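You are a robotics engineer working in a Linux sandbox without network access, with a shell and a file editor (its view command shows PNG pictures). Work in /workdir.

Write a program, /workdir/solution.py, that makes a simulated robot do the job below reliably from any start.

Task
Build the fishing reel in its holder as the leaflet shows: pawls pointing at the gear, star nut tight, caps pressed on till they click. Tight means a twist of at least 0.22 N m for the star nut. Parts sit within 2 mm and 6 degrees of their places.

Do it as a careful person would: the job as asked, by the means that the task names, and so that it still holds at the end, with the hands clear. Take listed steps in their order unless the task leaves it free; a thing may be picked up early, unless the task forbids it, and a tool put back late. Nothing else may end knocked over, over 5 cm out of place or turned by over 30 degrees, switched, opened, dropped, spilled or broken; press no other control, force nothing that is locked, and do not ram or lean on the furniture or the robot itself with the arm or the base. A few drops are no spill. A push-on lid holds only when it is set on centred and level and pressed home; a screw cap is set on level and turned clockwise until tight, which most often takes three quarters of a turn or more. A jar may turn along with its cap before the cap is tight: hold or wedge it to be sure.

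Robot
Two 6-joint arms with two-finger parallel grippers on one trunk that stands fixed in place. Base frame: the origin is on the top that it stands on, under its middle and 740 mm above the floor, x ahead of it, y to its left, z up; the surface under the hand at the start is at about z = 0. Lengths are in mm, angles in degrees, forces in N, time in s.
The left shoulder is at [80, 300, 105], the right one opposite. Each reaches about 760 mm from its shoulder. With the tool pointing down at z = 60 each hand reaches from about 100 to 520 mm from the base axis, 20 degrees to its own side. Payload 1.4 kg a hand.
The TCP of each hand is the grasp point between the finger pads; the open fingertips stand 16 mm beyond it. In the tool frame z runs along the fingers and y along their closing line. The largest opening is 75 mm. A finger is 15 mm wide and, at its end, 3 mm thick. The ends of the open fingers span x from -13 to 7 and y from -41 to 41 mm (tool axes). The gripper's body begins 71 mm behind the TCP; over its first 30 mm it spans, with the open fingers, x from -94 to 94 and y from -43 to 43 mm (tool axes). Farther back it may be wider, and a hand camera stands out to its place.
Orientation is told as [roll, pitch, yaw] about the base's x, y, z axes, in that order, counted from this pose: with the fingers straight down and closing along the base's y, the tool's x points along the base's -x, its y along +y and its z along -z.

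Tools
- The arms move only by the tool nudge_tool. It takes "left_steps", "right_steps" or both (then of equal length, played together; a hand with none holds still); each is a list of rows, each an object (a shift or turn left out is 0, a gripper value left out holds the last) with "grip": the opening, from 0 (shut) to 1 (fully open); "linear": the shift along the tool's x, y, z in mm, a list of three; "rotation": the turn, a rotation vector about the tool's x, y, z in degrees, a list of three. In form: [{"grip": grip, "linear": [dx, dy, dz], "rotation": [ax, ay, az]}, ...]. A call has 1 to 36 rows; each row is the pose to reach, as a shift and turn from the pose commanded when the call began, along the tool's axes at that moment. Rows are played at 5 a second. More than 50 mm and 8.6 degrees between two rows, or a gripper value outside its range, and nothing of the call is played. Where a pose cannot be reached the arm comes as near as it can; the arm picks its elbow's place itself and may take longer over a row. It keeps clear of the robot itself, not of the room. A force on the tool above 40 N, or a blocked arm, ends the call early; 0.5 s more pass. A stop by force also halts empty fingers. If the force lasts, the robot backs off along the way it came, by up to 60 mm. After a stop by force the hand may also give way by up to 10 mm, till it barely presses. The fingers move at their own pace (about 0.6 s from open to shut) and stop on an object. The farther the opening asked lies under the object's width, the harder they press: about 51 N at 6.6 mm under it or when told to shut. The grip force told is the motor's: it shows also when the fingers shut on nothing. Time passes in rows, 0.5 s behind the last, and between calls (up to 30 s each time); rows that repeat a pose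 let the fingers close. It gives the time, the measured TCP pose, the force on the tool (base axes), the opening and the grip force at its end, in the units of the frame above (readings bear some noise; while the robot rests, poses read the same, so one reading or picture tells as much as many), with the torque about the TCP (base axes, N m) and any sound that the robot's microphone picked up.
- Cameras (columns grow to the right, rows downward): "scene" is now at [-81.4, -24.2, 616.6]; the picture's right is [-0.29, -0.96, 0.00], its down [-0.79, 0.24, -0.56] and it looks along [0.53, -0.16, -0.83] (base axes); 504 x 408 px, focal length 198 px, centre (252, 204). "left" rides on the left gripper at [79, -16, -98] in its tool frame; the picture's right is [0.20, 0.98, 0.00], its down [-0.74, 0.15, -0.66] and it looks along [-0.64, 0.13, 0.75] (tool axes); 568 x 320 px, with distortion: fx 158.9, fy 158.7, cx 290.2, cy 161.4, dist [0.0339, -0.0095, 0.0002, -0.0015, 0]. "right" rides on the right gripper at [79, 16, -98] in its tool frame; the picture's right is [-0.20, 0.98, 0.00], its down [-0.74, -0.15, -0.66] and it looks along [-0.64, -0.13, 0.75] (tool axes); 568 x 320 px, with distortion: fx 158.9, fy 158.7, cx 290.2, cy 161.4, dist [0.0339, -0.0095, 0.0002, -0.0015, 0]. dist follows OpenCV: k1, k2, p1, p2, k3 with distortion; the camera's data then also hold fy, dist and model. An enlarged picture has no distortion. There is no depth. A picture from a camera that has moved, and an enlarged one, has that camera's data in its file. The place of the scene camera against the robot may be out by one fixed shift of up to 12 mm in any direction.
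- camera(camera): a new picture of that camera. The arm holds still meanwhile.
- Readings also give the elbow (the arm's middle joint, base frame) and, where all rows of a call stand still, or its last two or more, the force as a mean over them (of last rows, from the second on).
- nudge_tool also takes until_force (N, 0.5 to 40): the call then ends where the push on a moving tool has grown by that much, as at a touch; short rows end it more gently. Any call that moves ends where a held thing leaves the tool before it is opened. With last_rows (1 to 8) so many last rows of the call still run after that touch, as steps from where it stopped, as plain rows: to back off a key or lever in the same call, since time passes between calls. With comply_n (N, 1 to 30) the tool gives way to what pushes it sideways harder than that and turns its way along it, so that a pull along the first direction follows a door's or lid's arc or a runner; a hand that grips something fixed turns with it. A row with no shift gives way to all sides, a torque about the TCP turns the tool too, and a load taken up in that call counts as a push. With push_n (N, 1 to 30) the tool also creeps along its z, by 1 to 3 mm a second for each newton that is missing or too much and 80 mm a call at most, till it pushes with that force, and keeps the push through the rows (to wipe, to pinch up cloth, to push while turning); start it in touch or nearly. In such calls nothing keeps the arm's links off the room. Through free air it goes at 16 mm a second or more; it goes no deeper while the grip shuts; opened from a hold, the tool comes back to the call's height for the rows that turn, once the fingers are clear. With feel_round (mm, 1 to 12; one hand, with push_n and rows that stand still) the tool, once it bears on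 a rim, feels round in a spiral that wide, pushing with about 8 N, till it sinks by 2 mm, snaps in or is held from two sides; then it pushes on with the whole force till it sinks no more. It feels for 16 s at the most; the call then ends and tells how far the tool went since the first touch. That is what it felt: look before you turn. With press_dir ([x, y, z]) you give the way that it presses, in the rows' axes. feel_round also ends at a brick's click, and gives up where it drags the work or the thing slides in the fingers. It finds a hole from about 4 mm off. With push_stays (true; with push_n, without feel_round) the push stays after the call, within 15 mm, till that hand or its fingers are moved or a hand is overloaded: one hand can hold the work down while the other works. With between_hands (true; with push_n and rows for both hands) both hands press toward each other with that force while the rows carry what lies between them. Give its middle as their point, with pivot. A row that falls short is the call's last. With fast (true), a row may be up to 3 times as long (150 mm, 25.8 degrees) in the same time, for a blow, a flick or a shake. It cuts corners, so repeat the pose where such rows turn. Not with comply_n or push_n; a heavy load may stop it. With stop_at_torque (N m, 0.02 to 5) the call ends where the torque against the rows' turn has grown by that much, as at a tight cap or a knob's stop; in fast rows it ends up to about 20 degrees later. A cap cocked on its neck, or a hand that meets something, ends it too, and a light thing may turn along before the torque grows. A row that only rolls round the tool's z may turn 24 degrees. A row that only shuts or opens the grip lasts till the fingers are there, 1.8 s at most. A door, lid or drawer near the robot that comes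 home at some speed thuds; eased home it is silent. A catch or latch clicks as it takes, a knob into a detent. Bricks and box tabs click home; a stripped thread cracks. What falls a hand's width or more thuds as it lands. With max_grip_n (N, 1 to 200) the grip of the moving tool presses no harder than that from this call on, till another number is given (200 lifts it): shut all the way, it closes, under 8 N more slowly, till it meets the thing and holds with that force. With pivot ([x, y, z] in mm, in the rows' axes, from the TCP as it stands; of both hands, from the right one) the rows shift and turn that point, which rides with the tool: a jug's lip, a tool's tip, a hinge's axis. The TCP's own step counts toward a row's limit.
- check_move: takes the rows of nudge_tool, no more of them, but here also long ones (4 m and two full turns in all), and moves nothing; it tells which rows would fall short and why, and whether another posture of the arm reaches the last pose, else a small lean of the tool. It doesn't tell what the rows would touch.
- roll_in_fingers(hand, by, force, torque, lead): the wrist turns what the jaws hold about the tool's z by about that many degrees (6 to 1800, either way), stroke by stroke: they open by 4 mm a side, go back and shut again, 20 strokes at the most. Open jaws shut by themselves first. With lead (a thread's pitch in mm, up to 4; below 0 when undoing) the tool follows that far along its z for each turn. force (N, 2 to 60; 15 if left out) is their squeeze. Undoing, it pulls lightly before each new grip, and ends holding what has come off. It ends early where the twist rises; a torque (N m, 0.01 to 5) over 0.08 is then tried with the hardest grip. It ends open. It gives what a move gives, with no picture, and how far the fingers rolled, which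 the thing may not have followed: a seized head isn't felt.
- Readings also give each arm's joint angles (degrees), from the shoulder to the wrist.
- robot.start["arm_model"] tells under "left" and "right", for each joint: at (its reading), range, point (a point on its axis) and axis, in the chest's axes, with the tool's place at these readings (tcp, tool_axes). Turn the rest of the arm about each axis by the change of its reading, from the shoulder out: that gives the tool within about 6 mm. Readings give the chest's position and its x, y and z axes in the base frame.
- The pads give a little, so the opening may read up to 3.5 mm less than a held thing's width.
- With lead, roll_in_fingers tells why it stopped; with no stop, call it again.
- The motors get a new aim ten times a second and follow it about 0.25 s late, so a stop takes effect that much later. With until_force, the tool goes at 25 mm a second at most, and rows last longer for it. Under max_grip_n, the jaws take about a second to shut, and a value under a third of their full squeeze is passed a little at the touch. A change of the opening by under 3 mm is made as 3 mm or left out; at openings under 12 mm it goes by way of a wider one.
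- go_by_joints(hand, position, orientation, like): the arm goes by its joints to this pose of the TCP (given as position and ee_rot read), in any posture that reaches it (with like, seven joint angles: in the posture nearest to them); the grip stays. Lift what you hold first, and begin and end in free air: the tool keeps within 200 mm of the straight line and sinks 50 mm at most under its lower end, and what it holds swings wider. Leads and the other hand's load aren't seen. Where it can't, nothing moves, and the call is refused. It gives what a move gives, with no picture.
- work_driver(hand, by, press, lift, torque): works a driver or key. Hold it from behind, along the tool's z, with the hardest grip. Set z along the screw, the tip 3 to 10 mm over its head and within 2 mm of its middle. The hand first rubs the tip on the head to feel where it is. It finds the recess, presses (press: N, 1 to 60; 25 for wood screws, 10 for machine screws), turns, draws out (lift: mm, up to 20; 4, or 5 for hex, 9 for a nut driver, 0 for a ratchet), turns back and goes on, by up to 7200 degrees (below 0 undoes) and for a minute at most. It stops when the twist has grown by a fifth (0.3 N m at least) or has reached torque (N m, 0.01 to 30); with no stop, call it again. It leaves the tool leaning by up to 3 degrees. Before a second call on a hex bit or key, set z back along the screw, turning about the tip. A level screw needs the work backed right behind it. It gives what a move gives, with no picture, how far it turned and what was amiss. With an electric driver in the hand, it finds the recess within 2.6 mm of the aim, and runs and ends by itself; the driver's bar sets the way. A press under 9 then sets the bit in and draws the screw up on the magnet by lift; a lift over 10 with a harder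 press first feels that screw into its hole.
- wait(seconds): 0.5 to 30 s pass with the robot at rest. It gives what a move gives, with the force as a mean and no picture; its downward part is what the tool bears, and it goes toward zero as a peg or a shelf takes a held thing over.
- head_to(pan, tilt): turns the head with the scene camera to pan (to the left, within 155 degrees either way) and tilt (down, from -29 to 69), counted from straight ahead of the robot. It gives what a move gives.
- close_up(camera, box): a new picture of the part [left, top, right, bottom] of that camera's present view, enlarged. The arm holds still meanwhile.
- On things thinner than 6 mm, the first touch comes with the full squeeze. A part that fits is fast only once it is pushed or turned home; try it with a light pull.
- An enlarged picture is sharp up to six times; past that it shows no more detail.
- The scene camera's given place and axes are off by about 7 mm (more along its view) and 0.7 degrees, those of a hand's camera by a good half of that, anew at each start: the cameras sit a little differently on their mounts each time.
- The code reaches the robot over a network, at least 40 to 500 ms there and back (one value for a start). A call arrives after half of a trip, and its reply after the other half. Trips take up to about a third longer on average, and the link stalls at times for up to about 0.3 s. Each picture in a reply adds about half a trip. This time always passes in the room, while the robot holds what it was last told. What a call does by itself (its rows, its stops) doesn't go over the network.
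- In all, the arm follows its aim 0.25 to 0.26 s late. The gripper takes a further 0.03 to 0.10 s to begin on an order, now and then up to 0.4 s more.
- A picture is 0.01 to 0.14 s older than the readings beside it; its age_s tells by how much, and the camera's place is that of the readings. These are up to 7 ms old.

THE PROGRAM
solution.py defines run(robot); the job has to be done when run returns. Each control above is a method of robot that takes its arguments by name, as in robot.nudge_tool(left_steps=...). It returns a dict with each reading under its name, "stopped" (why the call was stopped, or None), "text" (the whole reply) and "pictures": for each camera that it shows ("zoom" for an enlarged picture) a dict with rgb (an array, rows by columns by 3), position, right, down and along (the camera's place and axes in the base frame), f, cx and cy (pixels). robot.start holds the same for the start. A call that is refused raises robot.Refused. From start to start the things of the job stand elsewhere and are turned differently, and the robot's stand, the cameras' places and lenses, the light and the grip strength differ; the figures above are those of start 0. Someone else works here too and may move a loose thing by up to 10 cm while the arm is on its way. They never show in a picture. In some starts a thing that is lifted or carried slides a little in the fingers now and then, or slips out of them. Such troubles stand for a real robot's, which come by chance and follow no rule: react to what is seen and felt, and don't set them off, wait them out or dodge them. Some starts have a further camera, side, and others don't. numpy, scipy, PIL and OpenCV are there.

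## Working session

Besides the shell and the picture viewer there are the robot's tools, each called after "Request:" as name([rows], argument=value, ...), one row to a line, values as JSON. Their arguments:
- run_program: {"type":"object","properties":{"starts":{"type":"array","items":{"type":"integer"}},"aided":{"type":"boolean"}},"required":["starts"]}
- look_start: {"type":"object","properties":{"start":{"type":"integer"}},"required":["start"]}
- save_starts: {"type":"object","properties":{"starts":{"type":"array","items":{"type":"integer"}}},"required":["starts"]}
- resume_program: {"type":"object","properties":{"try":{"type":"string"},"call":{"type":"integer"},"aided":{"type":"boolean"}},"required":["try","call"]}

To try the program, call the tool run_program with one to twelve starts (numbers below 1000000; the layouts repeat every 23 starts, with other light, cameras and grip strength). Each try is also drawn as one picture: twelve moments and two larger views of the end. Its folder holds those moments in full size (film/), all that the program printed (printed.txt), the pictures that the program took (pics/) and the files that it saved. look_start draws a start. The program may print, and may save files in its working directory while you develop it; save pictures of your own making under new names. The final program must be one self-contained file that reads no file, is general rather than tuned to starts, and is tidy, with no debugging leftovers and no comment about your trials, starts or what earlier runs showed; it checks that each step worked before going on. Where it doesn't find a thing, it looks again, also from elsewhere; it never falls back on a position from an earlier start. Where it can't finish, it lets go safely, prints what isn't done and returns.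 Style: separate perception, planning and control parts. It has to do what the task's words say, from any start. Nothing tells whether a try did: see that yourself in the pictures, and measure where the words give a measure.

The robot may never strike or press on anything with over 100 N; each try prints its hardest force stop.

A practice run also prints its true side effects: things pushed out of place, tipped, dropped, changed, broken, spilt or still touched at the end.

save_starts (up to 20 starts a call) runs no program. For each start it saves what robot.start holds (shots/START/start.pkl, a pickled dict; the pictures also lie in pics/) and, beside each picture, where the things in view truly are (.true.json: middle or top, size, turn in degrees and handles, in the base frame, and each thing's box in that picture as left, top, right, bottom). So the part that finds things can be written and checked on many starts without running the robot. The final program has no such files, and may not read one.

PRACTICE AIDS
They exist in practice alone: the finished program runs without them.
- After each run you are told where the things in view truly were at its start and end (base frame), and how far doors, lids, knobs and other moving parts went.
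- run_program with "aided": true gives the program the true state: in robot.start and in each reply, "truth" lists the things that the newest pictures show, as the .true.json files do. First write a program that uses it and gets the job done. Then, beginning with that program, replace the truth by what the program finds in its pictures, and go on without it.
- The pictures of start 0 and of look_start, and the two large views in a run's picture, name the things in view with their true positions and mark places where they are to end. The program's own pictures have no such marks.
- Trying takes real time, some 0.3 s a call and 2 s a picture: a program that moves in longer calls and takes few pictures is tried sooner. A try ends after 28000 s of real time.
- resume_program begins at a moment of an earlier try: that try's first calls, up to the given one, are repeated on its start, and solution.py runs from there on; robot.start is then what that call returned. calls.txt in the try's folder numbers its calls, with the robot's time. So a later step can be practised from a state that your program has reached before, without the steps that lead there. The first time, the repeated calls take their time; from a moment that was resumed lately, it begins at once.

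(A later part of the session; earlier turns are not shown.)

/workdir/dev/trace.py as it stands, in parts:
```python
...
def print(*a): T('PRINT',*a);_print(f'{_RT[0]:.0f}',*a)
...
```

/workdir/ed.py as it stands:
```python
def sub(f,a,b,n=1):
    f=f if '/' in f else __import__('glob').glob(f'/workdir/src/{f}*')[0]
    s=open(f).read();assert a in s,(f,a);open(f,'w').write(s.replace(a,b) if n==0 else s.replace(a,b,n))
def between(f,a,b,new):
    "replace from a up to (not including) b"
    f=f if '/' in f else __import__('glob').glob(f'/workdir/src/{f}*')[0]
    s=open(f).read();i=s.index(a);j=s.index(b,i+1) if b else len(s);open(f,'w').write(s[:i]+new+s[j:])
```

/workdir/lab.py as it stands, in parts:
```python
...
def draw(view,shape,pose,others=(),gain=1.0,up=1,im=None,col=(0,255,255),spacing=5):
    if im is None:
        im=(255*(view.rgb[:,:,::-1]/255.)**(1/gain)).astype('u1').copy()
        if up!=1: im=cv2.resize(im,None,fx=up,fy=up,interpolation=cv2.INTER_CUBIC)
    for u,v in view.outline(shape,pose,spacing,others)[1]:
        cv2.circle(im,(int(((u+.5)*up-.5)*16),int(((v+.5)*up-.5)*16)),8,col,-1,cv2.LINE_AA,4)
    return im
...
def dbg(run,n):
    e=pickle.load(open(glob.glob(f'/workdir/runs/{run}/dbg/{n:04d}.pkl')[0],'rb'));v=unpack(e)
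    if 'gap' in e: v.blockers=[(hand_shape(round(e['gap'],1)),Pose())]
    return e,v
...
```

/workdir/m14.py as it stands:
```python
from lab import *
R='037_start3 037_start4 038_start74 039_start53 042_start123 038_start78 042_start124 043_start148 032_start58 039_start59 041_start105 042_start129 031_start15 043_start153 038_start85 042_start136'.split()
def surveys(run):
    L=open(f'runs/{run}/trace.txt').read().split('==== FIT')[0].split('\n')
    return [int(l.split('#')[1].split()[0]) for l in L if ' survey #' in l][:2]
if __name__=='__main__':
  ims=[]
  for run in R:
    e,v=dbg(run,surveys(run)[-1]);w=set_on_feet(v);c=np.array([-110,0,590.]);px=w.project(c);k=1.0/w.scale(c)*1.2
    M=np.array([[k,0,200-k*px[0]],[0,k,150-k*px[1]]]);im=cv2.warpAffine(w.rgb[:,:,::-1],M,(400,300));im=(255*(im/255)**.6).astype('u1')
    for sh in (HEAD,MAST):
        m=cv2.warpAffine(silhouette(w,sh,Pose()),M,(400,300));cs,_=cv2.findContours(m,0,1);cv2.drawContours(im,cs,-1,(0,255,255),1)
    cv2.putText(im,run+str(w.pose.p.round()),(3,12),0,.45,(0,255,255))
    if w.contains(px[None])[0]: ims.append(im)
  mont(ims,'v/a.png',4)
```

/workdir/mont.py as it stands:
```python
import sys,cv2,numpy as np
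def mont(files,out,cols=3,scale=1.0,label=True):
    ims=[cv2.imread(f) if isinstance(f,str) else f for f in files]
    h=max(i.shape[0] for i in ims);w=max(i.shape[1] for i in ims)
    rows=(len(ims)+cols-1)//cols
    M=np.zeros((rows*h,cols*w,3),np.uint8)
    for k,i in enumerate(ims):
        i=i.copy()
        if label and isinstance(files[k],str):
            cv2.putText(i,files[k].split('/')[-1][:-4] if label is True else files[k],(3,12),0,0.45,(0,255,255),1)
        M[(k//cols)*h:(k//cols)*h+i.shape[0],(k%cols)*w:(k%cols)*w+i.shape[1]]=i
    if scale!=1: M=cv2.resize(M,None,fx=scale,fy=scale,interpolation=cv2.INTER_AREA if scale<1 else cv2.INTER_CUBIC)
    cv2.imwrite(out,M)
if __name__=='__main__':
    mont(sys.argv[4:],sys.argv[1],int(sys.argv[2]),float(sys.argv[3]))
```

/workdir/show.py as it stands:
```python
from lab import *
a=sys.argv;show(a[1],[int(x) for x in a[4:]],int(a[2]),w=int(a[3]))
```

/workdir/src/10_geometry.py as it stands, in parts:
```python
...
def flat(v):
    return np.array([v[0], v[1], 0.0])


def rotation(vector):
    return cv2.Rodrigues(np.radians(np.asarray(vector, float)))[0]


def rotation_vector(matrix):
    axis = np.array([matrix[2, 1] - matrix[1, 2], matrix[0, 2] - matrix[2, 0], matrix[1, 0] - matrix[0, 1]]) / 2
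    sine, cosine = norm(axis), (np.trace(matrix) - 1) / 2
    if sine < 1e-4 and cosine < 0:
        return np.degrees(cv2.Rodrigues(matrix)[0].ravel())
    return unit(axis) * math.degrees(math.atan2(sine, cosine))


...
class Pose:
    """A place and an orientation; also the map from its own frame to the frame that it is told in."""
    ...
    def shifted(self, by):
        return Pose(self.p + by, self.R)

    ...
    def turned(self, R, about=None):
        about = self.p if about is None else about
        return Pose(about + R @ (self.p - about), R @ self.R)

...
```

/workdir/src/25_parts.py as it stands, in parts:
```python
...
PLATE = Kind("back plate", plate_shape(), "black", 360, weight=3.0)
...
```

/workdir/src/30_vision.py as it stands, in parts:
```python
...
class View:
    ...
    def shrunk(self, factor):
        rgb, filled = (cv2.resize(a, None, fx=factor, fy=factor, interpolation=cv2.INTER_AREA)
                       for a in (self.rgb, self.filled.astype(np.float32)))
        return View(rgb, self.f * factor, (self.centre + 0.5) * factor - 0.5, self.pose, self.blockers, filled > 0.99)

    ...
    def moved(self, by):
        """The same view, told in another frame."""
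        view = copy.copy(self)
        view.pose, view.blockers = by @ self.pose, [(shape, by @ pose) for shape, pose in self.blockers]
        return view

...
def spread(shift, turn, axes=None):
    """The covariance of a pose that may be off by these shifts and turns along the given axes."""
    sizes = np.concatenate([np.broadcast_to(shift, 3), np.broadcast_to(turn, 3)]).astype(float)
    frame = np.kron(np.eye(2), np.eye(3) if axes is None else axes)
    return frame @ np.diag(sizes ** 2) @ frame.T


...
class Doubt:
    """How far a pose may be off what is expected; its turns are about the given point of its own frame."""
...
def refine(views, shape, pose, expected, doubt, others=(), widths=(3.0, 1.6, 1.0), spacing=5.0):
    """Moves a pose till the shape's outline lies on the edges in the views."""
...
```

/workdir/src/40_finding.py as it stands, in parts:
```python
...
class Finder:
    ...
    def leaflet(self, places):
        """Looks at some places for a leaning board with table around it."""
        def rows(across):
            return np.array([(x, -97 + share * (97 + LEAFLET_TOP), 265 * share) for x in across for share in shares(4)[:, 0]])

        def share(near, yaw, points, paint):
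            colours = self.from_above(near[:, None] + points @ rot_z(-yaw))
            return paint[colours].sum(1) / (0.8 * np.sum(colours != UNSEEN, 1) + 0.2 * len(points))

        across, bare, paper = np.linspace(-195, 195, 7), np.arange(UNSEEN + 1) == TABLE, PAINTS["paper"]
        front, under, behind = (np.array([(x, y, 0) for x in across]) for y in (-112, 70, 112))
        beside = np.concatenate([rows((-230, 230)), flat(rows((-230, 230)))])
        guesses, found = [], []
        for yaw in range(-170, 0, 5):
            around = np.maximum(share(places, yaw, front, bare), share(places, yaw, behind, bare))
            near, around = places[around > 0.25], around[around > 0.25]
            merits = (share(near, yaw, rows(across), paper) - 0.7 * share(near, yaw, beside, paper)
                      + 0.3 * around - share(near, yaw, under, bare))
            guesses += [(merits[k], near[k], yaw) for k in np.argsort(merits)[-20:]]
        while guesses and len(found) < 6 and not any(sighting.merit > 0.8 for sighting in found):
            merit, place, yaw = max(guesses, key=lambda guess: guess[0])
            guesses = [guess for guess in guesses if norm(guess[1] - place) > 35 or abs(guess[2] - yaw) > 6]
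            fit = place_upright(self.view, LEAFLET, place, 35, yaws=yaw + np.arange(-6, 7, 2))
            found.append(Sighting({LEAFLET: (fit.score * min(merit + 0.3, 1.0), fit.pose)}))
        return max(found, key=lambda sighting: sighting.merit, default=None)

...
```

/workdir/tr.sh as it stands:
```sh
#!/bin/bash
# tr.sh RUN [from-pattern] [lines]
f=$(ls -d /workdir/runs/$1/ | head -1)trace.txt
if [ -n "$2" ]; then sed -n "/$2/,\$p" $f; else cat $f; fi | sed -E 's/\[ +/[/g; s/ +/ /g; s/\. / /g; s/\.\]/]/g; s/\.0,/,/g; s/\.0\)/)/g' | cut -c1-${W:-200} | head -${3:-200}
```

```bash
cd /workdir && python3 - <<'E'
from ed import *
sub('40','flat(rows((-230, 230)))','rows((-230, 230)) * [1, 1, 0]')
E
export OMP_NUM_THREADS=1; (python3 m16.py 0 > v/l0.txt 2>&1; python3 m16.py 1 > v/l1.txt 2>&1) > /dev/null 2>&1 &
cd /workdir; python3 show.py 043_start142 2 800 24 25 && sed -n 95,470p src/55_planning.py
```

```text
class Grasp:
    """A hold with one direction and lean: the part's pose in the tool's frame, and the room on each side of it."""

    def __init__(self, hold, way, lean, spare=6.0):
        self.hold, self.way, self.lean, self.spare = hold, way, lean, spare
        self.part = hold.tool(way, lean).inverse()

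    @property
    def opening(self):
        return self.hold.width + 2 * self.spare


class Room:
    """The free room for one arm, among the things of the scene, the robot's mast and the rods of its other arm."""

    def __init__(self, scene, arm, other_arm, but=()):
        self.arm, self.posture = arm, arm.posture
        shapes = [thing.placed for thing in scene.things if thing.state != HELD and thing not in but]
        self.points = np.concatenate([pose(shape.cloud) for shape, pose in shapes] + [scene.clutter] + FEET.solids[0].cloud(6.0))
        self.tree = cKDTree(self.points)
        self.rods = [(MAST.solids[0], OFF_MAST)] + [(other_arm[0], OFF_SHOULDER)]
        self.rods += [(rod, OFF_OTHER_ARM) for rod in other_arm[1:]]

    def around_hand(self, tool, gap, above=-FAR, load=None):
        """The distance from the hand, and from its load, to the nearest point above some height."""
        points = self.points[self.tree.query_ball_point(tool((-10, 0, -45)), 150)]
        points = points[points[:, 2] > above]
        back = np.concatenate([camera_shape(self.posture.linkage.sign).corners, hand_shape(round(gap)).corners])
        least = tool(back[back[:, 2] < -45])[:, 2].min()
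        if len(points):
            local = tool.inverse()(points)
            shapes = [(hand_shape(round(gap)), local), (camera_shape(self.posture.linkage.sign), local)]
            shapes += [(load[0], load[1].inverse()(local))] if load else []
            least = min([least] + [shape.distances(inner).min() for shape, inner in shapes])
        return float(least)

    def around_arm(self, joints):
        rods = self.posture.linkage.links(joints + self.posture.errors[:6])
        least = min(min(rod.a[2], rod.b[2]) - rod.radius for rod in rods)
        for rod in rods:
            near = self.tree.query_ball_point((rod.a + rod.b) / 2, norm(rod.b - rod.a) / 2 + rod.radius + 20)
            least = min([least] + ([rod.distances(self.points[near]).min()] if near else []))
        return float(least)

    def off_robot(self, joints, gap=30.0, load=None):
        """How much farther the arm is from the rest of the robot, and from refused poses, than it has to be."""
        linkage = self.posture.linkage
        links, tool = linkage.links(joints), linkage.tool(joints)
        hand = tool(hand_points(linkage.sign, 10 * round(gap / 10)))
        gaps = [OVER_FEET.distances(hand).min() - OFF_FEET]
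        if load:
            hand = np.concatenate([hand, (tool @ load[1])(load[0].corners[::3])])
        points = np.concatenate([hand] + [link.a + shares(7) * (link.b - link.a) for link in links])
        radii = np.repeat([0.0] + [link.radius for link in links], [len(hand)] + [7] * len(links))
        gaps += [(rod.distances(points) - radii).min() - margin for rod, margin in self.rods]
        gaps += [rod.distances(hand).min() - OFF_SHOULDER for rod in (Capsule(flat(linkage.base), linkage.base, 45), links[0])]
        gaps += [norm(tool.p - pose.p) + 2 * tool.turn_to(pose) - 30 for pose in self.posture.shunned]
        return float(min(gaps))

    def admits(self, tool, gap):
        """Whether the robot allows a pose; it is asked only about those near to its body."""
        joints = self.posture.nearest_joints(tool)[0]
        return self.off_robot(joints, gap) > 60 or self.arm.may_reach(joints)

    def around(self, joints, gap, load=None):
        tool = self.posture.tool_at(joints)
        lowest = min(lowest_point(hand_shape(round(gap)), tool)[2], lowest_point(load[0], tool @ load[1])[2] if load else FAR)
        return min(self.around_hand(tool, gap, load=load), self.around_arm(joints), 10 + self.off_robot(joints, gap, load), lowest)

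    def effort(self, tool, least_room=3.0):
        """How awkward a pose is for the arm; infinite where it can't be taken."""
        joints, room = self.posture.nearest_joints(tool)
        apart = self.off_robot(joints) if room >= least_room else -FAR
        if apart < -12:
            return math.inf
        crowded = max(0.0, 30 - apart) / 8 + max(0.0, -apart) / 3
        return max(0.0, 10 - room) / 4 + abs(joints[4]) / 40 + (joints[5] / 100) ** 2 + crowded

    def tightness(self, tool, gap, wanted, least):
        """How cramped it is for a hand that comes straight down to a pose; infinite where it doesn't fit."""
        room = self.around_hand(tool, gap, lowest_point(hand_shape(round(gap)), tool)[2] + wanted / 2)
        if room < least or self.around_arm(self.posture.nearest_joints(tool)[0]) < 3:
            return math.inf
        return 3 * max(0.0, wanted - room) / wanted

    def route(self, goal, gap, load=None):
        """Joint angles to pass on the way to a goal, as low as is safe, or None if no way is free."""
        start, linkage = self.posture.read, self.posture.linkage
        ends = [(self.posture.tool_at(joints), self.around(joints, gap, load)) for joints in (start, goal)]

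        def leaving(joints, height, way):
            """Straight up, and then: no more, drawn in, tucked in, or swung to the front."""
            tool = self.posture.tool_at(joints)
            lifted = tool.raised(max(0.0, height - tool.p[2]))
            inward = max(0.0, linkage.reach_to(tool.p) - 220) * heading(linkage.direction_to(tool.p))
            up = self.posture.nearest_joints(lifted)[0]
            return [joints, up, (up, self.posture.nearest_joints(lifted.shifted(-inward))[0],
                                 linkage.station(joints[0] * linkage.sign, 175, max(height, 205), 26), up * [0.6, 1, 1, 1, 1, 1])[way]]

        def spare_room(path, bar):
            worst = FAR
            for a, b in zip(path, path[1:]):
                steps = 1 + int(norm(linkage.tool(a).p - linkage.tool(b).p) / 20 + np.abs(b - a).max() / 8)
                for joints in np.linspace(a, b, steps + 1)[1:]:
                    place = self.posture.tool_at(joints).p
                    needed = min([16.0] + [room - 2 + 0.3 * norm(place - tool.p) for tool, room in ends])
                    worst = min(worst, self.around(joints, gap, load) - needed)
                    if worst < bar:
                        return worst
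            return worst

        best, most = None, -9.0
        options = itertools.product((0, 70, 100, 135, 170, 210, 260), range(4), range(4))
        for height, out, back in sorted(options, key=lambda option: max(1, *option[1:])):
            path = leaving(start, height, out) + leaving(goal, height, back)[::-1]
            room, stations = spare_room(path, most), [b for a, b in zip(path, path[1:]) if np.abs(b - a).max() > 0.01]
            if room > most and self.arm.may_pass(stations):
                best, most = stations, room
            if most >= 0:
                break
        return best


def way_out(room):
    """Joint angles by which an arm leaves the pose that it starts in: away from what stands tall, up, and drawn in."""
    posture, linkage = room.posture, room.posture.linkage

    def stations(swing, back):
        swung = posture.tool.turned(rot_z(swing), linkage.base)
        direction = linkage.direction_to(swung.p)
        aside = swung.shifted((abs(swing) + 0.3 * back) * UP - back * heading(direction))
        lifted = Pose(flat(aside.p) + max(aside.p[2], 180) * UP, tool_axes(direction, 20))
        return [posture.nearest_joints(tool)[0] for tool in (aside, lifted)] + [linkage.station(direction * linkage.sign, *ASIDE[1:])]

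    def cost(option):
        path = [posture.read] + stations(*option)
        gaps = [min(room.around_hand(posture.tool_at(joints), posture.gap, CLUTTER_HEIGHT + 1), 35)
                for a, b in zip(path, path[1:]) for joints in np.linspace(a, b, 8)]
        return np.sum((35 - np.array(gaps)) ** 2) + 5 * abs(option[0]) + option[1]

    return stations(*min(itertools.product((0, -8, 8, -16, 16), (0, 50, 100)), key=cost))


def lowest_point(shape, pose):
    corners = pose(shape.corners)
    return corners[corners[:, 2].argmin()]


def grasps_of(room, thing, leans):
    """The grasps that an arm can take on a thing as it stands, each with its cost, the best first."""
    found = []
    for rank, hold in enumerate(HOLDS[thing.kind]):
        for way, lean in itertools.product(hold.ways, leans if thing.pose.p[2] + hold.height > -1 else ()):
            tool = thing.pose @ hold.tool(way, lean)
            cost = rank + abs(lean - 10) / 12 + room.effort(tool) + 0.3 * room.effort(tool.raised(hold.clearance(thing.kind)), 0.5)
            if cost < math.inf and thing.kind.shape.distances(hold.tool(way, lean)(fingertips(hold.width + 2))).min() > -0.5:
                found.append((cost, Grasp(hold, way, lean)))
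    return sorted(found, key=lambda item: item[0])


def fingertips(gap):
    return np.concatenate([piece for piece in hand_shape(round(gap)).pieces[:-2]])


def crowding(room, thing, grasp):
    """How cramped a grasp is. The fingers open less wide where that helps."""
    options = []
    for spare in (6.0, 3.5):
        cost = room.tightness(thing.pose @ grasp.part.inverse(), grasp.hold.width + 2 * spare, min(spare, 5.0), 1.5)
        options.append((cost + (6 - spare) / 2, spare))
        if cost == 0:
            break
    cost, grasp.spare = min(options)
    tools = ((thing.pose @ grasp.part.inverse()).raised(height) for height in (-3, grasp.hold.clearance(thing.kind)))
    return cost if cost < math.inf and all(room.admits(tool, grasp.opening) for tool in tools) else math.inf


def first_grasp(room, thing):
    """The best of all grasps on a thing that have room, or None."""
    return next((grasp for _, grasp in grasps_of(room, thing, LONG_LEANS) if crowding(room, thing, grasp) < math.inf), None)


def righting_grasp(room, thing):
    """The best of the grasps that leave the hand nearly a quarter turn to raise a tipped part by, or None."""
    grasps = [(cost - abs(grasp.lean - 6.5) / 2, grasp) for cost, grasp in grasps_of(room, thing, RIGHTING_LEANS)
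              if thing.kind.period < 360 or grasp.part.R[2, 0] < 0]
    grasps.sort(key=lambda item: item[0])
    return next((grasp for _, grasp in grasps if crowding(room, thing, grasp) < math.inf), None)


def raised_grasps(kind, grasp):
    """A held, tipped part as it is when the hand has pitched toward standing it up, the farthest first: kinds and grasps."""
    part = grasp.part
    if kind.period < 360:
        part = part @ Pose(R=rot_z(180 + bearing_of(part.R[2] * [1, kind.period == 0, 0])))
    for angle in range(90, 64, -4):
        raised, regrasp = kind.raised_by(angle), copy.copy(grasp)
        regrasp.part = part @ kind.inner @ raised.inner.inverse()
        yield raised, regrasp


class Setting:
    """How a held part is set down: its pose there, and how far above that the hand has to let go."""

    def __init__(self, turn, short, cost):
        self.turn, self.short, self.cost = turn, short, cost


def settings_of(room, kind, grasp, place, rise, drop, known=None, turns=None, slack=0.0):
    """The best way to set a held part straight down on a place from some height, or None. Slack lessens the margins."""
    known = {} if known is None else known
    period = kind.period or 15
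    options = []
    for turn in np.arange(0, 360, period) if turns is None else turns:
        key = (round(grasp.way + turn) % 360, grasp.lean, grasp.hold)
        if key not in known:
            tool = place @ Pose(R=rot_z(turn)) @ grasp.part.inverse()
            known[key] = (0.0, 0.5 * room.effort(tool, 3 - 2 * slack) + room.effort(tool.raised(rise + 8), 3 - 2 * slack))
            if known[key][1] < math.inf:
                shorts = np.linspace(0, drop, 1 + min(int(drop / 2), 5))
                costs = [short / 10 + max(room.tightness(tool.raised(short), grasp.hold.width + wider, 5.0, 1.5 - 1.5 * slack)
                                          for wider in (0, 7)) for short in shorts]
                known[key] = (shorts[np.argmin(costs)], known[key][1] + min(costs))
        options.append(Setting(turn, *known[key]))
    best = min(options, key=lambda setting: setting.cost)
    return best if best.cost < math.inf else None


def plan_move(room, thing, place, rise, drop, leans=LEANS, turns=None):
    """The best grasp that lets an arm take a thing and set it on a place: cost and grasp, or None."""
    best, known = None, {}
    for cost, grasp in grasps_of(room, thing, leans):
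        if best and cost + 0.5 > best[0]:
            break
        setting = settings_of(room, thing.kind, grasp, place, rise, drop, known, turns)
        if setting and (best is None or cost + setting.cost < best[0]):
            cost += setting.cost + crowding(room, thing, grasp)
            if cost < (best[0] if best else math.inf):
                best = (cost, grasp)
    return best


def plan_press(room, kind, place, rise):
    """The tool's pose with its fingertips on top of a part in its place, or None."""
    height, options = min(kind.shape.height, 36.0) if kind is SPOOL else kind.shape.height, []
    for way, lean in itertools.product(ALL_WAYS, LEANS):
        tool = place @ Hold((), 0, height).tool(way, lean).shifted(0.17 * np.sign(lean) * min(abs(lean), 24) * heading(way))
        options.append((abs(lean - 3) / 12 + room.effort(tool) + room.effort(tool.raised(rise)), tool))
    for cost, tool in sorted(options, key=lambda option: option[0]):
        if cost < math.inf and room.tightness(tool, PRESSING_GAPS[kind] + 3, 5.0, 1.5) < math.inf:
            return tool
    return None


class Stroke:
    """A pose of the shut hand on a thing, told from the thing's foot, and the shift that draws the thing along."""

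    def __init__(self, style, tool, shift):
        self.style, self.tool, self.shift = style, tool, shift

    def poses(self, thing):
        return [self.tool.shifted(thing.pose.p + share * self.shift) for share in (0, 0.5, 1)]


def dipped(axes, point):
    """The pose of the shut hand with some axes whose lowest corner is just under a point."""
    corners = fingertips(0)[fingertips(0)[:, 2] > 0] @ axes.T
    return Pose(point - UP - corners[corners[:, 2] < corners[:, 2].min() + 0.3].mean(0), axes)


def best_stroke(room, thing, options, with_thing):
    """Of some strokes with their costs, the best that has room for the hand, and for the thing if that is asked; or None."""
    for least, (cost, stroke) in itertools.product((6.0, 1.5), sorted(options, key=lambda option: option[0])):
        tools = stroke.poses(thing)
        load = (thing.kind.shape, tools[0].inverse() @ thing.pose) if with_thing else None
        if cost < math.inf and all(room.around_hand(tool, 0, load=load) > least and room.effort(tool) < math.inf
                                   and room.around_arm(room.posture.nearest_joints(tool)[0]) > 3 and room.admits(tool, 0)
                                   for tool in tools) and room.effort(tools[0].raised(STROKE_CLEARANCE), -FAR) < math.inf:
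            return stroke
    return None


def plan_stroke(room, thing, farthest=45.0, failed=()):
    """How an arm can draw a far thing nearer, or one at its foot away from there; or None. The hand lies on its side,
    with the fingertips behind the thing or in its bore. Styles of stroke that have failed are put last."""
    shape, linkage, options = thing.kind.shape, room.posture.linkage, []
    styles = {(shape.radius + 3, 90): 0, (shape.radius + 3, 66): 1.5, (3, 66): 2, (0, 66): 3, (3, 90): 5, (-3, 90): 7}
    for turn, lean, sign, style in itertools.product((0, -12, 12, -24, 24, -36, 36), range(40, 75, 2), (1, -1), styles):
        direction = linkage.direction_to(thing.pose.p) + turn + 180 * (linkage.reach_to(thing.pose.p) < CRAMPED_REACH)
        tool = dipped(tool_axes(direction, lean, sign * style[1]), style[0] * heading(direction) + shape.height * UP)
        cost = room.effort(tool.shifted(thing.pose.p)) + lean / 12 + styles[style] + 4 * failed.count(style)
        for share in (1, 0.5) if cost < math.inf else ():
            stroke = Stroke(style, tool, -share * farthest * heading(direction))
            ahead = thing.pose.p + stroke.shift + 8 * UP - np.outer((0, 25, 50), heading(direction - turn))
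            options.append((cost + 2 / share + max(0.0, 30 + shape.radius - room.tree.query(ahead)[0].min()) / 8, stroke))
    return best_stroke(room, thing, options, True)


def plan_freeing(room, thing):
    """How an arm can draw a thing away from what it lies against, with the fingertips on top of it or in its bore; or None."""
    shape, options = thing.kind.shape, []
    if thing.kind in LARGE_KINDS or thing.pose.p[2] > 1 or shape.distances(thing.pose.inverse()(room.points)).min() > 20:
        return None
    shift = max(35 * round_directions(16), key=lambda shift: room.tree.query(thing.middle + shares(4) * shift)[0].sum())
    for turn, lean in itertools.product(range(-90, 91, 15), (24, 31, 38, 44, 50)):
        tool = dipped(tool_axes(room.posture.linkage.direction_to(thing.pose.p) + turn, lean), (shape.height - 1) * UP)
        options.append((room.effort(tool.shifted(thing.pose.p)) + abs(lean - 31) / 12, Stroke(None, tool, shift)))
    return best_stroke(room, thing, options, False)


def free_swing(room, tool, about, gap):
    """How far the hand can turn clockwise about an upright axis."""
    for angle in range(0, 220, 10):
        turned = tool.turned(rot_z(-angle), about)
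        if room.effort(turned) + room.effort(turned.raised(12), 1.0) == math.inf or room.tightness(turned.raised(8), gap, 5.0, 1.5) == math.inf:
            return angle - 10
    return 210


def spanner_grasp(room, nut):
    """The grasp from which a hand can turn the nut farthest: that angle, and the grasp."""
    grasps = [Grasp(SPANNER_HOLD, way, 0) for way in SPANNER_HOLD.ways]
    swings = [(free_swing(room, nut.pose @ grasp.part.inverse(), nut.pose.p, 62), grasp) for grasp in grasps]
    return max(swings, key=lambda swing: swing[0])


def viewpoint(room, point, distance, hidden=lambda eye: 0.0, offsets=SLANT_LOOKS, gap=50.0):
    """Joint angles from which the hand's camera looks down on a point from about some distance, or None.

    A function tells which share of what is to be seen is hidden from a camera's place.
    """
    linkage = room.posture.linkage
    options = []
    for turn, lean, (back, height) in itertools.product((0, -25, 25, -50, 50, -80, 80, -110, 110), (5, 20, 35, 50), offsets):
        direction = linkage.direction_to(point) + turn
        tool = Pose(point - back * heading(direction) + height * UP, tool_axes(direction, lean))
        cost = room.effort(tool) + lean / 25 + abs(math.hypot(back, height) - distance) / 30
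        options.append((cost + (8 * hidden(tool(lens_of(linkage.sign))) if cost < math.inf else 0), tool))
    for cost, tool in sorted(options, key=lambda option: option[0]):
        joints = room.posture.nearest_joints(tool)[0]
        if cost == math.inf:
            break
        if min(room.around_hand(tool, gap), room.around_arm(joints), 12 + room.off_robot(joints, gap)) > 22 and room.admits(tool, gap):
            return joints
    return None


def steep_viewpoint(room, point):
    return viewpoint(room, point, 60.0, lambda eye: angle_between(eye - point, UP) / 60, STEEP_LOOKS)


def with_twins(kind, turns):
    """Some turns of a kind, with all those after which it looks the same."""
    return [turn + twin for turn in turns for twin in np.arange(0, 360, kind.period or 15)]


def free_spots(scene, thing, linkage, goal, reach=320.0, away_from=None):
    """Places on the bare table with room around them, at about some reach of an arm; the handiest first."""
    taken = ~ndimage.binary_closing(scene.bare, iterations=2) | scene.unknown | ~scene.on_table | (scene.off_things(CELLS) < 6)
    room = CELL * ndimage.distance_transform_edt(~taken) - thing.kind.shape.radius

    def distances(point):
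        return np.linalg.norm(CELLS - flat(point), axis=2)

    fitter = np.array([linkage.base[0], math.copysign(linkage.base[1], goal[1]), 0])
    cost = np.maximum(np.abs(distances(linkage.base) - reach) - 70, 0) + np.maximum(distances(fitter) - 450, 0)
    cost += 3 * np.maximum(55 - room, 0) + 0.1 * distances(goal) + 3 * np.maximum(170 - CELLS[..., 0], 0)
    if away_from is not None:
        cost += 4 * np.maximum(300 - distances(away_from), 0)
    cost[room < 8] = math.inf
    spots = []
    while len(spots) < 10 and cost.min() < 600:
        spots.append(CELLS.reshape(-1, 3)[cost.argmin()])
        cost[distances(spots[-1]) < 45] = math.inf
    return spots
```

View /workdir/v/a.png

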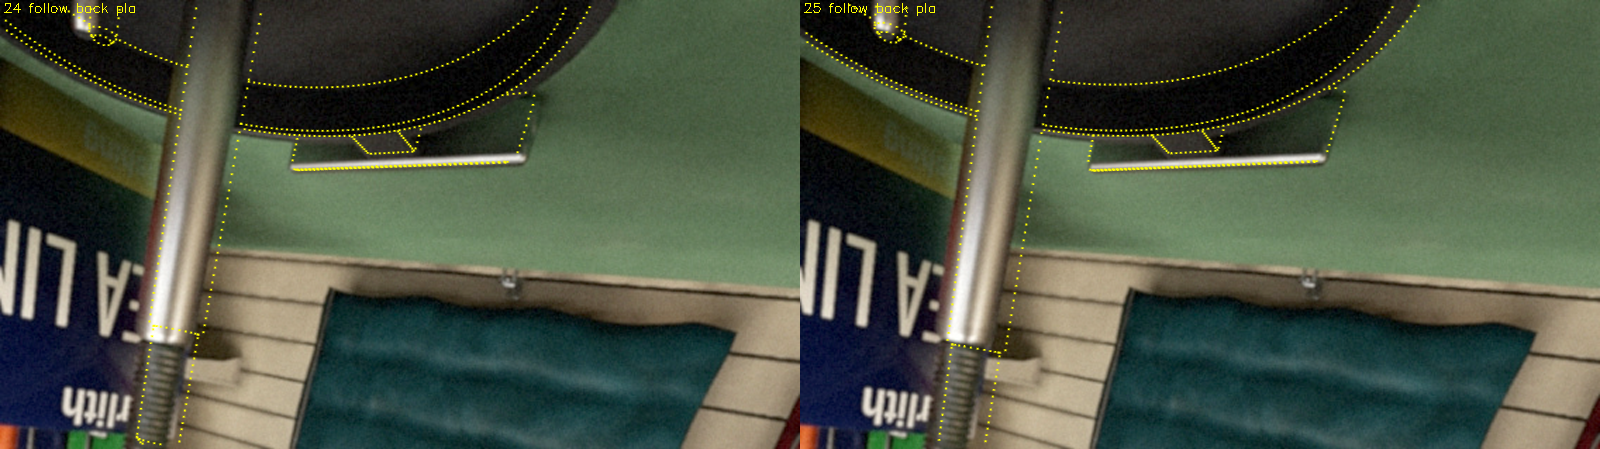

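```bash
cd /workdir && grep -h -A3 "PICK left back plate \[ *7" runs/04[0-3]*/trace.txt runs/03[7-9]*/trace.txt | grep -v TRUTH | cut -c1-170 | sed 's/  */ /g'; python3 - <<'E'
from lab import *
for n in (22,24,25):
    e,v=dbg('043_start142',n);t=Pose(*e['tool']);p=t@Pose(*e['items'][0][1:]);q=[x for x in e['things'] if x[0]=='back plate'][0];q=Pose(q[1],q[2])
    print(n,e['read'],p.p-q.p,rotation_vector(p.R@q.R.T))
E
W=200 ./tr.sh 043_start142 "" 75 | grep -v TRUTH | grep "follow\|travel\|calib" | cut -c1-130
```

```text
 101.4 PICK left back plate [790. 316.3 0. ] r 730 way 11 lean 70 spare 6.00
 101.4 travel left [[779, 313, 119]]
 105.5 follow #24 back plate ok 0.60 500 tool [-0.9 1.2 -0.7] [ 0.3 0.4 -0. ] thing [ 1.4 -1.1] 0.90
 106.8 slide [ 3.4 -2.8 -0.9] miss [-1.2 -0.1 1.2] 0.20 F [-5.3 -0.1 -1.2] tip z 109.20
--
 114.0 PICK left back plate [786.2 314.7 0. ] r 726 way 11 lean 70 spare 6.00
 114.0 travel left [[775, 312, 119]]
 118.5 follow #24 back plate ok 0.58 715 tool [-0.4 1.1 -1.8] [-0. 0.1 0.1] thing [-0.4 -1.5] -0.10
 120.3 slide [ 2.1 -4. 1.1] miss [-2.7 1.4 -1.2] 0.50 F [-3.8 0.6 -0.4] tip z 106.72
--
 122.0 PICK left back plate [787. 315.1 0. ] r 727 way 11 lean 70 spare 6.00
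 122.0 travel left [[776, 312, 119]]
 126.4 follow #23 back plate ok 0.51 646 tool [-2. -0.1 -0.7] [ 0.1 -0.2 -0. ] thing [4.7 1.3] 0.10
 128.5 slide [8.4 1. 0.9] miss [-0.6 3.8 0.7] 0.30 F [-5.2 0.3 -1.2] tip z 108.68
--
 130.4 PICK left back plate [782.8 307.3 0. ] r 722 way 2 lean 70 spare 6.00
 130.4 travel left [[771, 306, 119]]
 135.2 follow #24 back plate ok 0.40 703 tool [-3. 3.9 -2.9] [0.2 0.3 0.2] thing [ 4.2 -5.2] 0.50
 137.5 slide [ 9.7 -9.2 2.6] miss [-3.3 -0.7 -5.4] 0.60 F [0.9 0.6 0.9] tip z 102.59
--
 103.1 PICK left back plate [784.7 308.6 0. ] r 724 way 2 lean 70 spare 6.00
 103.1 travel left [[773, 308, 119]]
 107.4 follow #24 back plate FAIL 0.39 719 tool [0. 0. 0.] [0. 0. 0.] thing [0. 0.] 0.00
 107.4 follow #25 back plate FAIL ASTRAY 0.37 721 tool [0. 0. 0.] [0. 0. 0.] thing [0. 0.] 0.00
--
 96.7 PICK left back plate [788.1 316.5 0. ] r 728 way 11 lean 70 spare 6.00
 96.7 travel left [[777, 314, 119]]
 101.2 follow #23 back plate ok 0.58 816 tool [-0.5 1.5 -2.4] [0.1 0.2 0. ] thing [-0.6 -1.8] -0.20
 102.4 slide [ 1.8 -3.8 3.7] miss [-0.2 0.5 -0.3] 0.20 F [-3.4 0.8 -0.5] tip z 107.70
--
 101.2 PICK left back plate [789.2 316.3 0. ] r 729 way 11 lean 70 spare 6.00
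 101.2 travel left [[778, 313, 119]]
 106.5 follow #23 back plate ok 0.56 511 tool [-1. 1.2 -1.4] [ 0.4 0.4 -0.1] thing [ 1.2 -0.9] 0.70
 107.8 slide [ 3.5 -3.9 -0.9] miss [0.1 0.2 3.6] 0.20 F [-2.7 0. -0.6] tip z 111.52
22 [ 0.17 43.18 47.54 42.78 -0.99  1.7 ] [ 0.04  0.05 -0.22] [ 0.14 -0.09  0.02]
24 [ 0.41 67.01 29.27 16.47  1.3   1.05] [ 6.58 -9.5   3.43] [-0.48  0.18 -0.7 ]
25 [ 0.41 67.01 29.27 16.47  1.3   1.05] [ -3.52 -11.17   7.24] [-1.48  0.19 -2.13]
 0.0 calib True [75.8 -17.5 -94.8]
 0.0 calib True [76.1 19 -97.6]
 0.0 follow #3 holder ok 0.66 418 tool [1 0.2 0.5] [0.6 -2.9 0.9] thing [-2.1 -1 ] -0.60
 0.0 follow #4 handle cap ok 0.81 32 tool [-0.2 0.3 0.2] [0 -0 0.2] thing [0.3 -1.9] -0.00
 0.0 follow #5 handle ok 0.62 151 tool [0 0.1 0.2] [0.1 0.1 -0.1] thing [0.6 -1.4] 0.00
 0.0 follow #6 washer rest ok 0.58 231 tool [0 0 0.1] [0.1 0 0.3] thing [-2.1 -1.6] -0.30
 0.0 follow #7 cork washer FAIL 0.36 102 tool [0 0 0] [0 0 0] thing [0 0] 0.00
 0.0 follow #8 bearing ok 0.51 206 tool [-0.1 0.1 0 ] [0 0 0] thing [0.5 -1.6] 0.00
 0.0 follow #9 pawl ok 0.55 42 tool [-0.4 -0.1 -0.3] [-0.1 0.1 0.1] thing [2.5 1.4] 0.20
 0.0 travel left [[394, 295, 124], [394, 295, 180], [259, 297, 210]]
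 40.2 travel left [[-6, 604, 221]]
 45.8 follow #11 spindle cap ok 0.94 37 tool [-0.4 -0.7 0.8] [-0.8 0.5 1.1] thing [0.4 4.4] 0.00
 45.8 follow #12 sleeve ok 0.69 152 tool [0 0 0.1] [-0 0.8 0.3] thing [1.3 0.5] 0.00
 45.8 follow #13 washer rest ok 0.53 282 tool [0.3 0 0 ] [-0.3 0.7 0.3] thing [0.9 0.8] 0.10
 45.8 follow #14 cork washer ok 0.65 107 tool [0.1 -0 0 ] [0.1 0 -0 ] thing [-1.4 -1.6] 0.00
 45.8 travel right [[302, -330, 135], [302, -330, 180], [258, -324, 202]]
 50.6 travel right [[14, -583, 212]]
 90.2 travel left [[306, 188, 125]]
 96.0 follow #18 holder ok 0.69 657 tool [-0.4 0.8 1.4] [0.3 -0.2 0 ] thing [0.8 -1.1] 0.20
 96.0 follow #19 handle cap ok 0.70 20 tool [0 0.4 0.1] [0 -0.1 0.1] thing [-0.6 -2.3] -0.00
 96.0 follow #20 washer rest ok 0.55 204 tool [0.1 0.2 -0 ] [0.1 0 0 ] thing [-0.1 -1.5] -0.30
 96.0 travel left [[650, 303, 170]]
 101.0 follow #22 back plate ok 0.47 944 tool [-1.3 -2.7 -2.2] [-0.4 0.5 -0 ] thing [3.9 4.9] 0.40
 103.1 travel left [[773, 308, 119]]
 107.4 follow #24 back plate FAIL 0.39 719 tool [0 0 0] [0 0 0] thing [0 0] 0.00
 107.4 follow #25 back plate FAIL ASTRAY 0.37 721 tool [0 0 0] [0 0 0] thing [0 0] 0.00
 107.4 follow #26 back plate FAIL 0.39 719 tool [0 0 0] [0 0 0] thing [0 0] 0.00
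 109.4 travel left [[654, 307, 169]]
 111.5 follow #27 back plate ok 0.48 956 tool [0.2 0.8 0 ] [-0 -0 0.1] thing [-0.5 -1.1] -0.00
 116.4 travel left [[654, 306, 170]]
 117.7 follow #29 back plate ok 0.48 972 tool [-0.3 0.6 -0.2] [-0 0 0.1] thing [0.3 -1 ] 0.00
 122.3 travel left [[654, 305, 150]]
```

```bash
cd /workdir && sort -n v/l0.txt v/l1.txt | sed 's/ d0//g; s/  */ /g' | head -3; cat > m19.py <<'E'
from lab import *
ims=[]
for run,n in (('043_start142',24),('042_start119',24),('043_start142',22)):
    e,v=dbg(run,n);t=Pose(*e['tool']);w=v.moved(t);q=[x for x in e['things'] if x[0]=='back plate'][0];q=Pose(q[1],q[2]);p=t@Pose(*e['items'][0][1:])
    best=None;rng=np.random.default_rng(0);D=Doubt(spread(15,4),(0,0,30));c=w.shrunk(.3)
    for i in range(60):
        s=p.turned(rotation(rng.normal(0,2,3)),w.pose.p if i%2 else p.p).shifted(rng.normal(0,3,3))
        f=refine([c],PLATE.shape,s,q,D,(),(4,2.5,1.5),3);f=refine([w],PLATE.shape,f.pose,q,D,(),(3,2,1.4,1),3)
        if best is None or f.score>best.score: best=f
    print(run,n,best.score,best.pose((0,0,45))-q((0,0,45)),rotation_vector(best.pose.R@q.R.T),e['read'],w.pose.p)
    ims.append(draw(w,PLATE.shape,best.pose,gain=1.5))
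mont(ims,'v/a.png',3)
E
python3 m19.py;W=200 ./tr.sh 042_start119 "FIT 0" 24 | grep -v TRUTH | cut -c1-170
```

```text
 0 138 | h | 0.83 645 36 -47 | 0.89 646 35 -47 | 0.65 402 -209 | 0.61 188 -73 | None
 2 94 | h | 0.86 502 -106 -136 | 0.86 502 -107 -136 | 0.66 288 166 | 0.63 377 308 | 0.81 -78 -99
043_start142 24 0.4251145808000579 [  2.16 -11.69   6.37] [-0.96  0.84 -0.28] [ 0.41 67.01 29.27 16.47  1.3   1.05] [656.64 285.53  81.22]
042_start119 24 0.5036421790778416 [-10.03  -2.08   2.5 ] [-0.24 -1.23 -1.1 ] [ 0.28 67.05 28.72 17.19  1.3   0.89] [649.5  288.57  83.34]
043_start142 22 0.48225145773994343 [-0.1  -0.05 -0.13] [ 0.26 -0.17  0.1 ] [ 0.17 43.18 47.54 42.78 -0.99  1.7 ] [525.23 281.53 171.88]
 121.5 ==== FIT 0 back plate call 85 cpu 53
 121.5 plan back plate None
 121.5 travel left [[649, 302, 170]]
 127.6 follow #22 back plate ok 0.64 966 tool [-0.8 -2.5 -2.4] [-0.4 0.5 -0 ] thing [3.4 4.4] 0.10
 127.6 round #23 ['back plate 0.52 [782.8 307.3]'] err [-0.2 0.1 -0.1 -2.2 1.1 -1.6 -12.6 -0.8 3.4]
 130.4 plan back plate None
 130.4 PICK left back plate [782.8 307.3 0 ] r 722 way 2 lean 70 spare 6.00
 130.4 travel left [[771, 306, 119]]
 135.2 follow #24 back plate ok 0.40 703 tool [-3 3.9 -2.9] [0.2 0.3 0.2] thing [4.2 -5.2] 0.50
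 137.5 slide [9.7 -9.2 2.6] miss [-3.3 -0.7 -5.4] 0.60 F [0.9 0.6 0.9] tip z 102.59
 138.7 slide [3.3 0.6 5.3] miss [-4.4 3.7 -11.7] 1.50 F [-1.5 0.3 0 ] tip z 96.31
 141.5 slide [4.2 -3.6 11.3] miss [-3.2 -0.5 -9.7] 0.80 F [-0.1 -0.2 -1.2] tip z 98.31
 142.8 slide [3.2 0.5 -4.5] miss [0 0.1 14 ] 0.90 F [1.8 -0.9 -0.5] tip z 107.88
 142.8 follow #25 back plate ok 0.44 653 tool [-2.5 3.9 -1.8] [0.2 0.2 0.2] thing [0.6 -0.9] 3.00
 145.0 slide [3.2 -5.4 -11.9] miss [-3.3 1.1 -8.9] 0.80 F [-2 0.6 -0.5] tip z 85.01
 146.6 slide [3.2 -1.1 8.8] miss [-3.4 -2.6 -8.7] 0.70 F [0.4 -0.4 0 ] tip z 85.28
 148.5 slide [3.4 2.6 -21.5] miss [-1.3 1.4 -12.5] 1.30 F [3 -0.2 -0.5] tip z 51.49
 150.1 slide [1.1 -1.3 8.2] miss [-1.6 0.1 -11 ] 1.20 F [3.2 -0.7 -1 ] tip z 49.03
 151.8 slide [1.5 -0.1 10.7] miss [-1.9 0.4 -11.5] 1.20 F [0.1 -0.8 -0.6] tip z 48.54
 153.4 closed 10.30 52.70
 155.1 slide [0 0 12] miss [5.7 -2.2 19.4] 3.00 F [-4.3 -0.2 -1.7] load z 31.31
```

```bash
cd /workdir && ls src snaps | head -60 && wc -l src/*.py && sort -n v/l0.txt v/l1.txt | sed 's/ d0//g' | cut -c1-260
```

```text
snaps:
030559_plan.tgz
030600_draft1.tgz
030720_ctx5a.tgz
030930_ctx6a.tgz
030941_ctx7a.tgz
031104_ctx8a.tgz
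031201_ctx9a.tgz
031308_ctx9b.tgz
031311_ctx10a.tgz
031435_ctx11a.tgz
032134_ctx12a.tgz
032341_ctx13a.tgz
040030_ctx14a.tgz
040243_ctx14b.tgz
040315_ctx15a.tgz
040517_ctx16a.tgz
040636_ctx17a.tgz

src:
00_head.py
10_geometry.py
15_kinematics.py
20_solids.py
25_parts.py
30_vision.py
35_cameras.py
40_finding.py
42_scene.py
45_hand_eye.py
55_planning.py
60_control.py
70_job.py
    17 src/00_head.py
   122 src/10_geometry.py
    89 src/15_kinematics.py
   292 src/20_solids.py
   224 src/25_parts.py
   275 src/30_vision.py
    43 src/35_cameras.py
   314 src/40_finding.py
   198 src/42_scene.py
   232 src/45_hand_eye.py
   469 src/55_planning.py
   274 src/60_control.py
   760 src/70_job.py
  3309 total
 0 138 | h | 0.83  645   36  -47 | 0.89  646   35  -47 | 0.65  402 -209 | 0.61  188  -73 | None
 2  94 | h | 0.86  502 -106 -136 | 0.86  502 -107 -136 | 0.66  288  166 | 0.63  377  308 | 0.81  -78  -99
 3 141 | h | 0.92  629 -144  -88 | 0.95  629 -145  -88 | 0.66  286 -180 | 0.73  172   53 | 0.62  439 -222
 4 142 | h | 0.88  585  -71 -132 | 0.88  583  -71 -132 | 0.68  358  166 | 0.48  780  304 | 0.72  134   76
 5 143 | h | 0.89  671  -11  -46 | 0.91  669  -12  -46 | 0.68  402 -209 | 0.60  188 -127 | 0.62  508 -407
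 7  53 | F | 0.87  586  -63 -131 | 0.87  584  -63 -131 | 0.61  354  166 | None | 0.51  170  192
```

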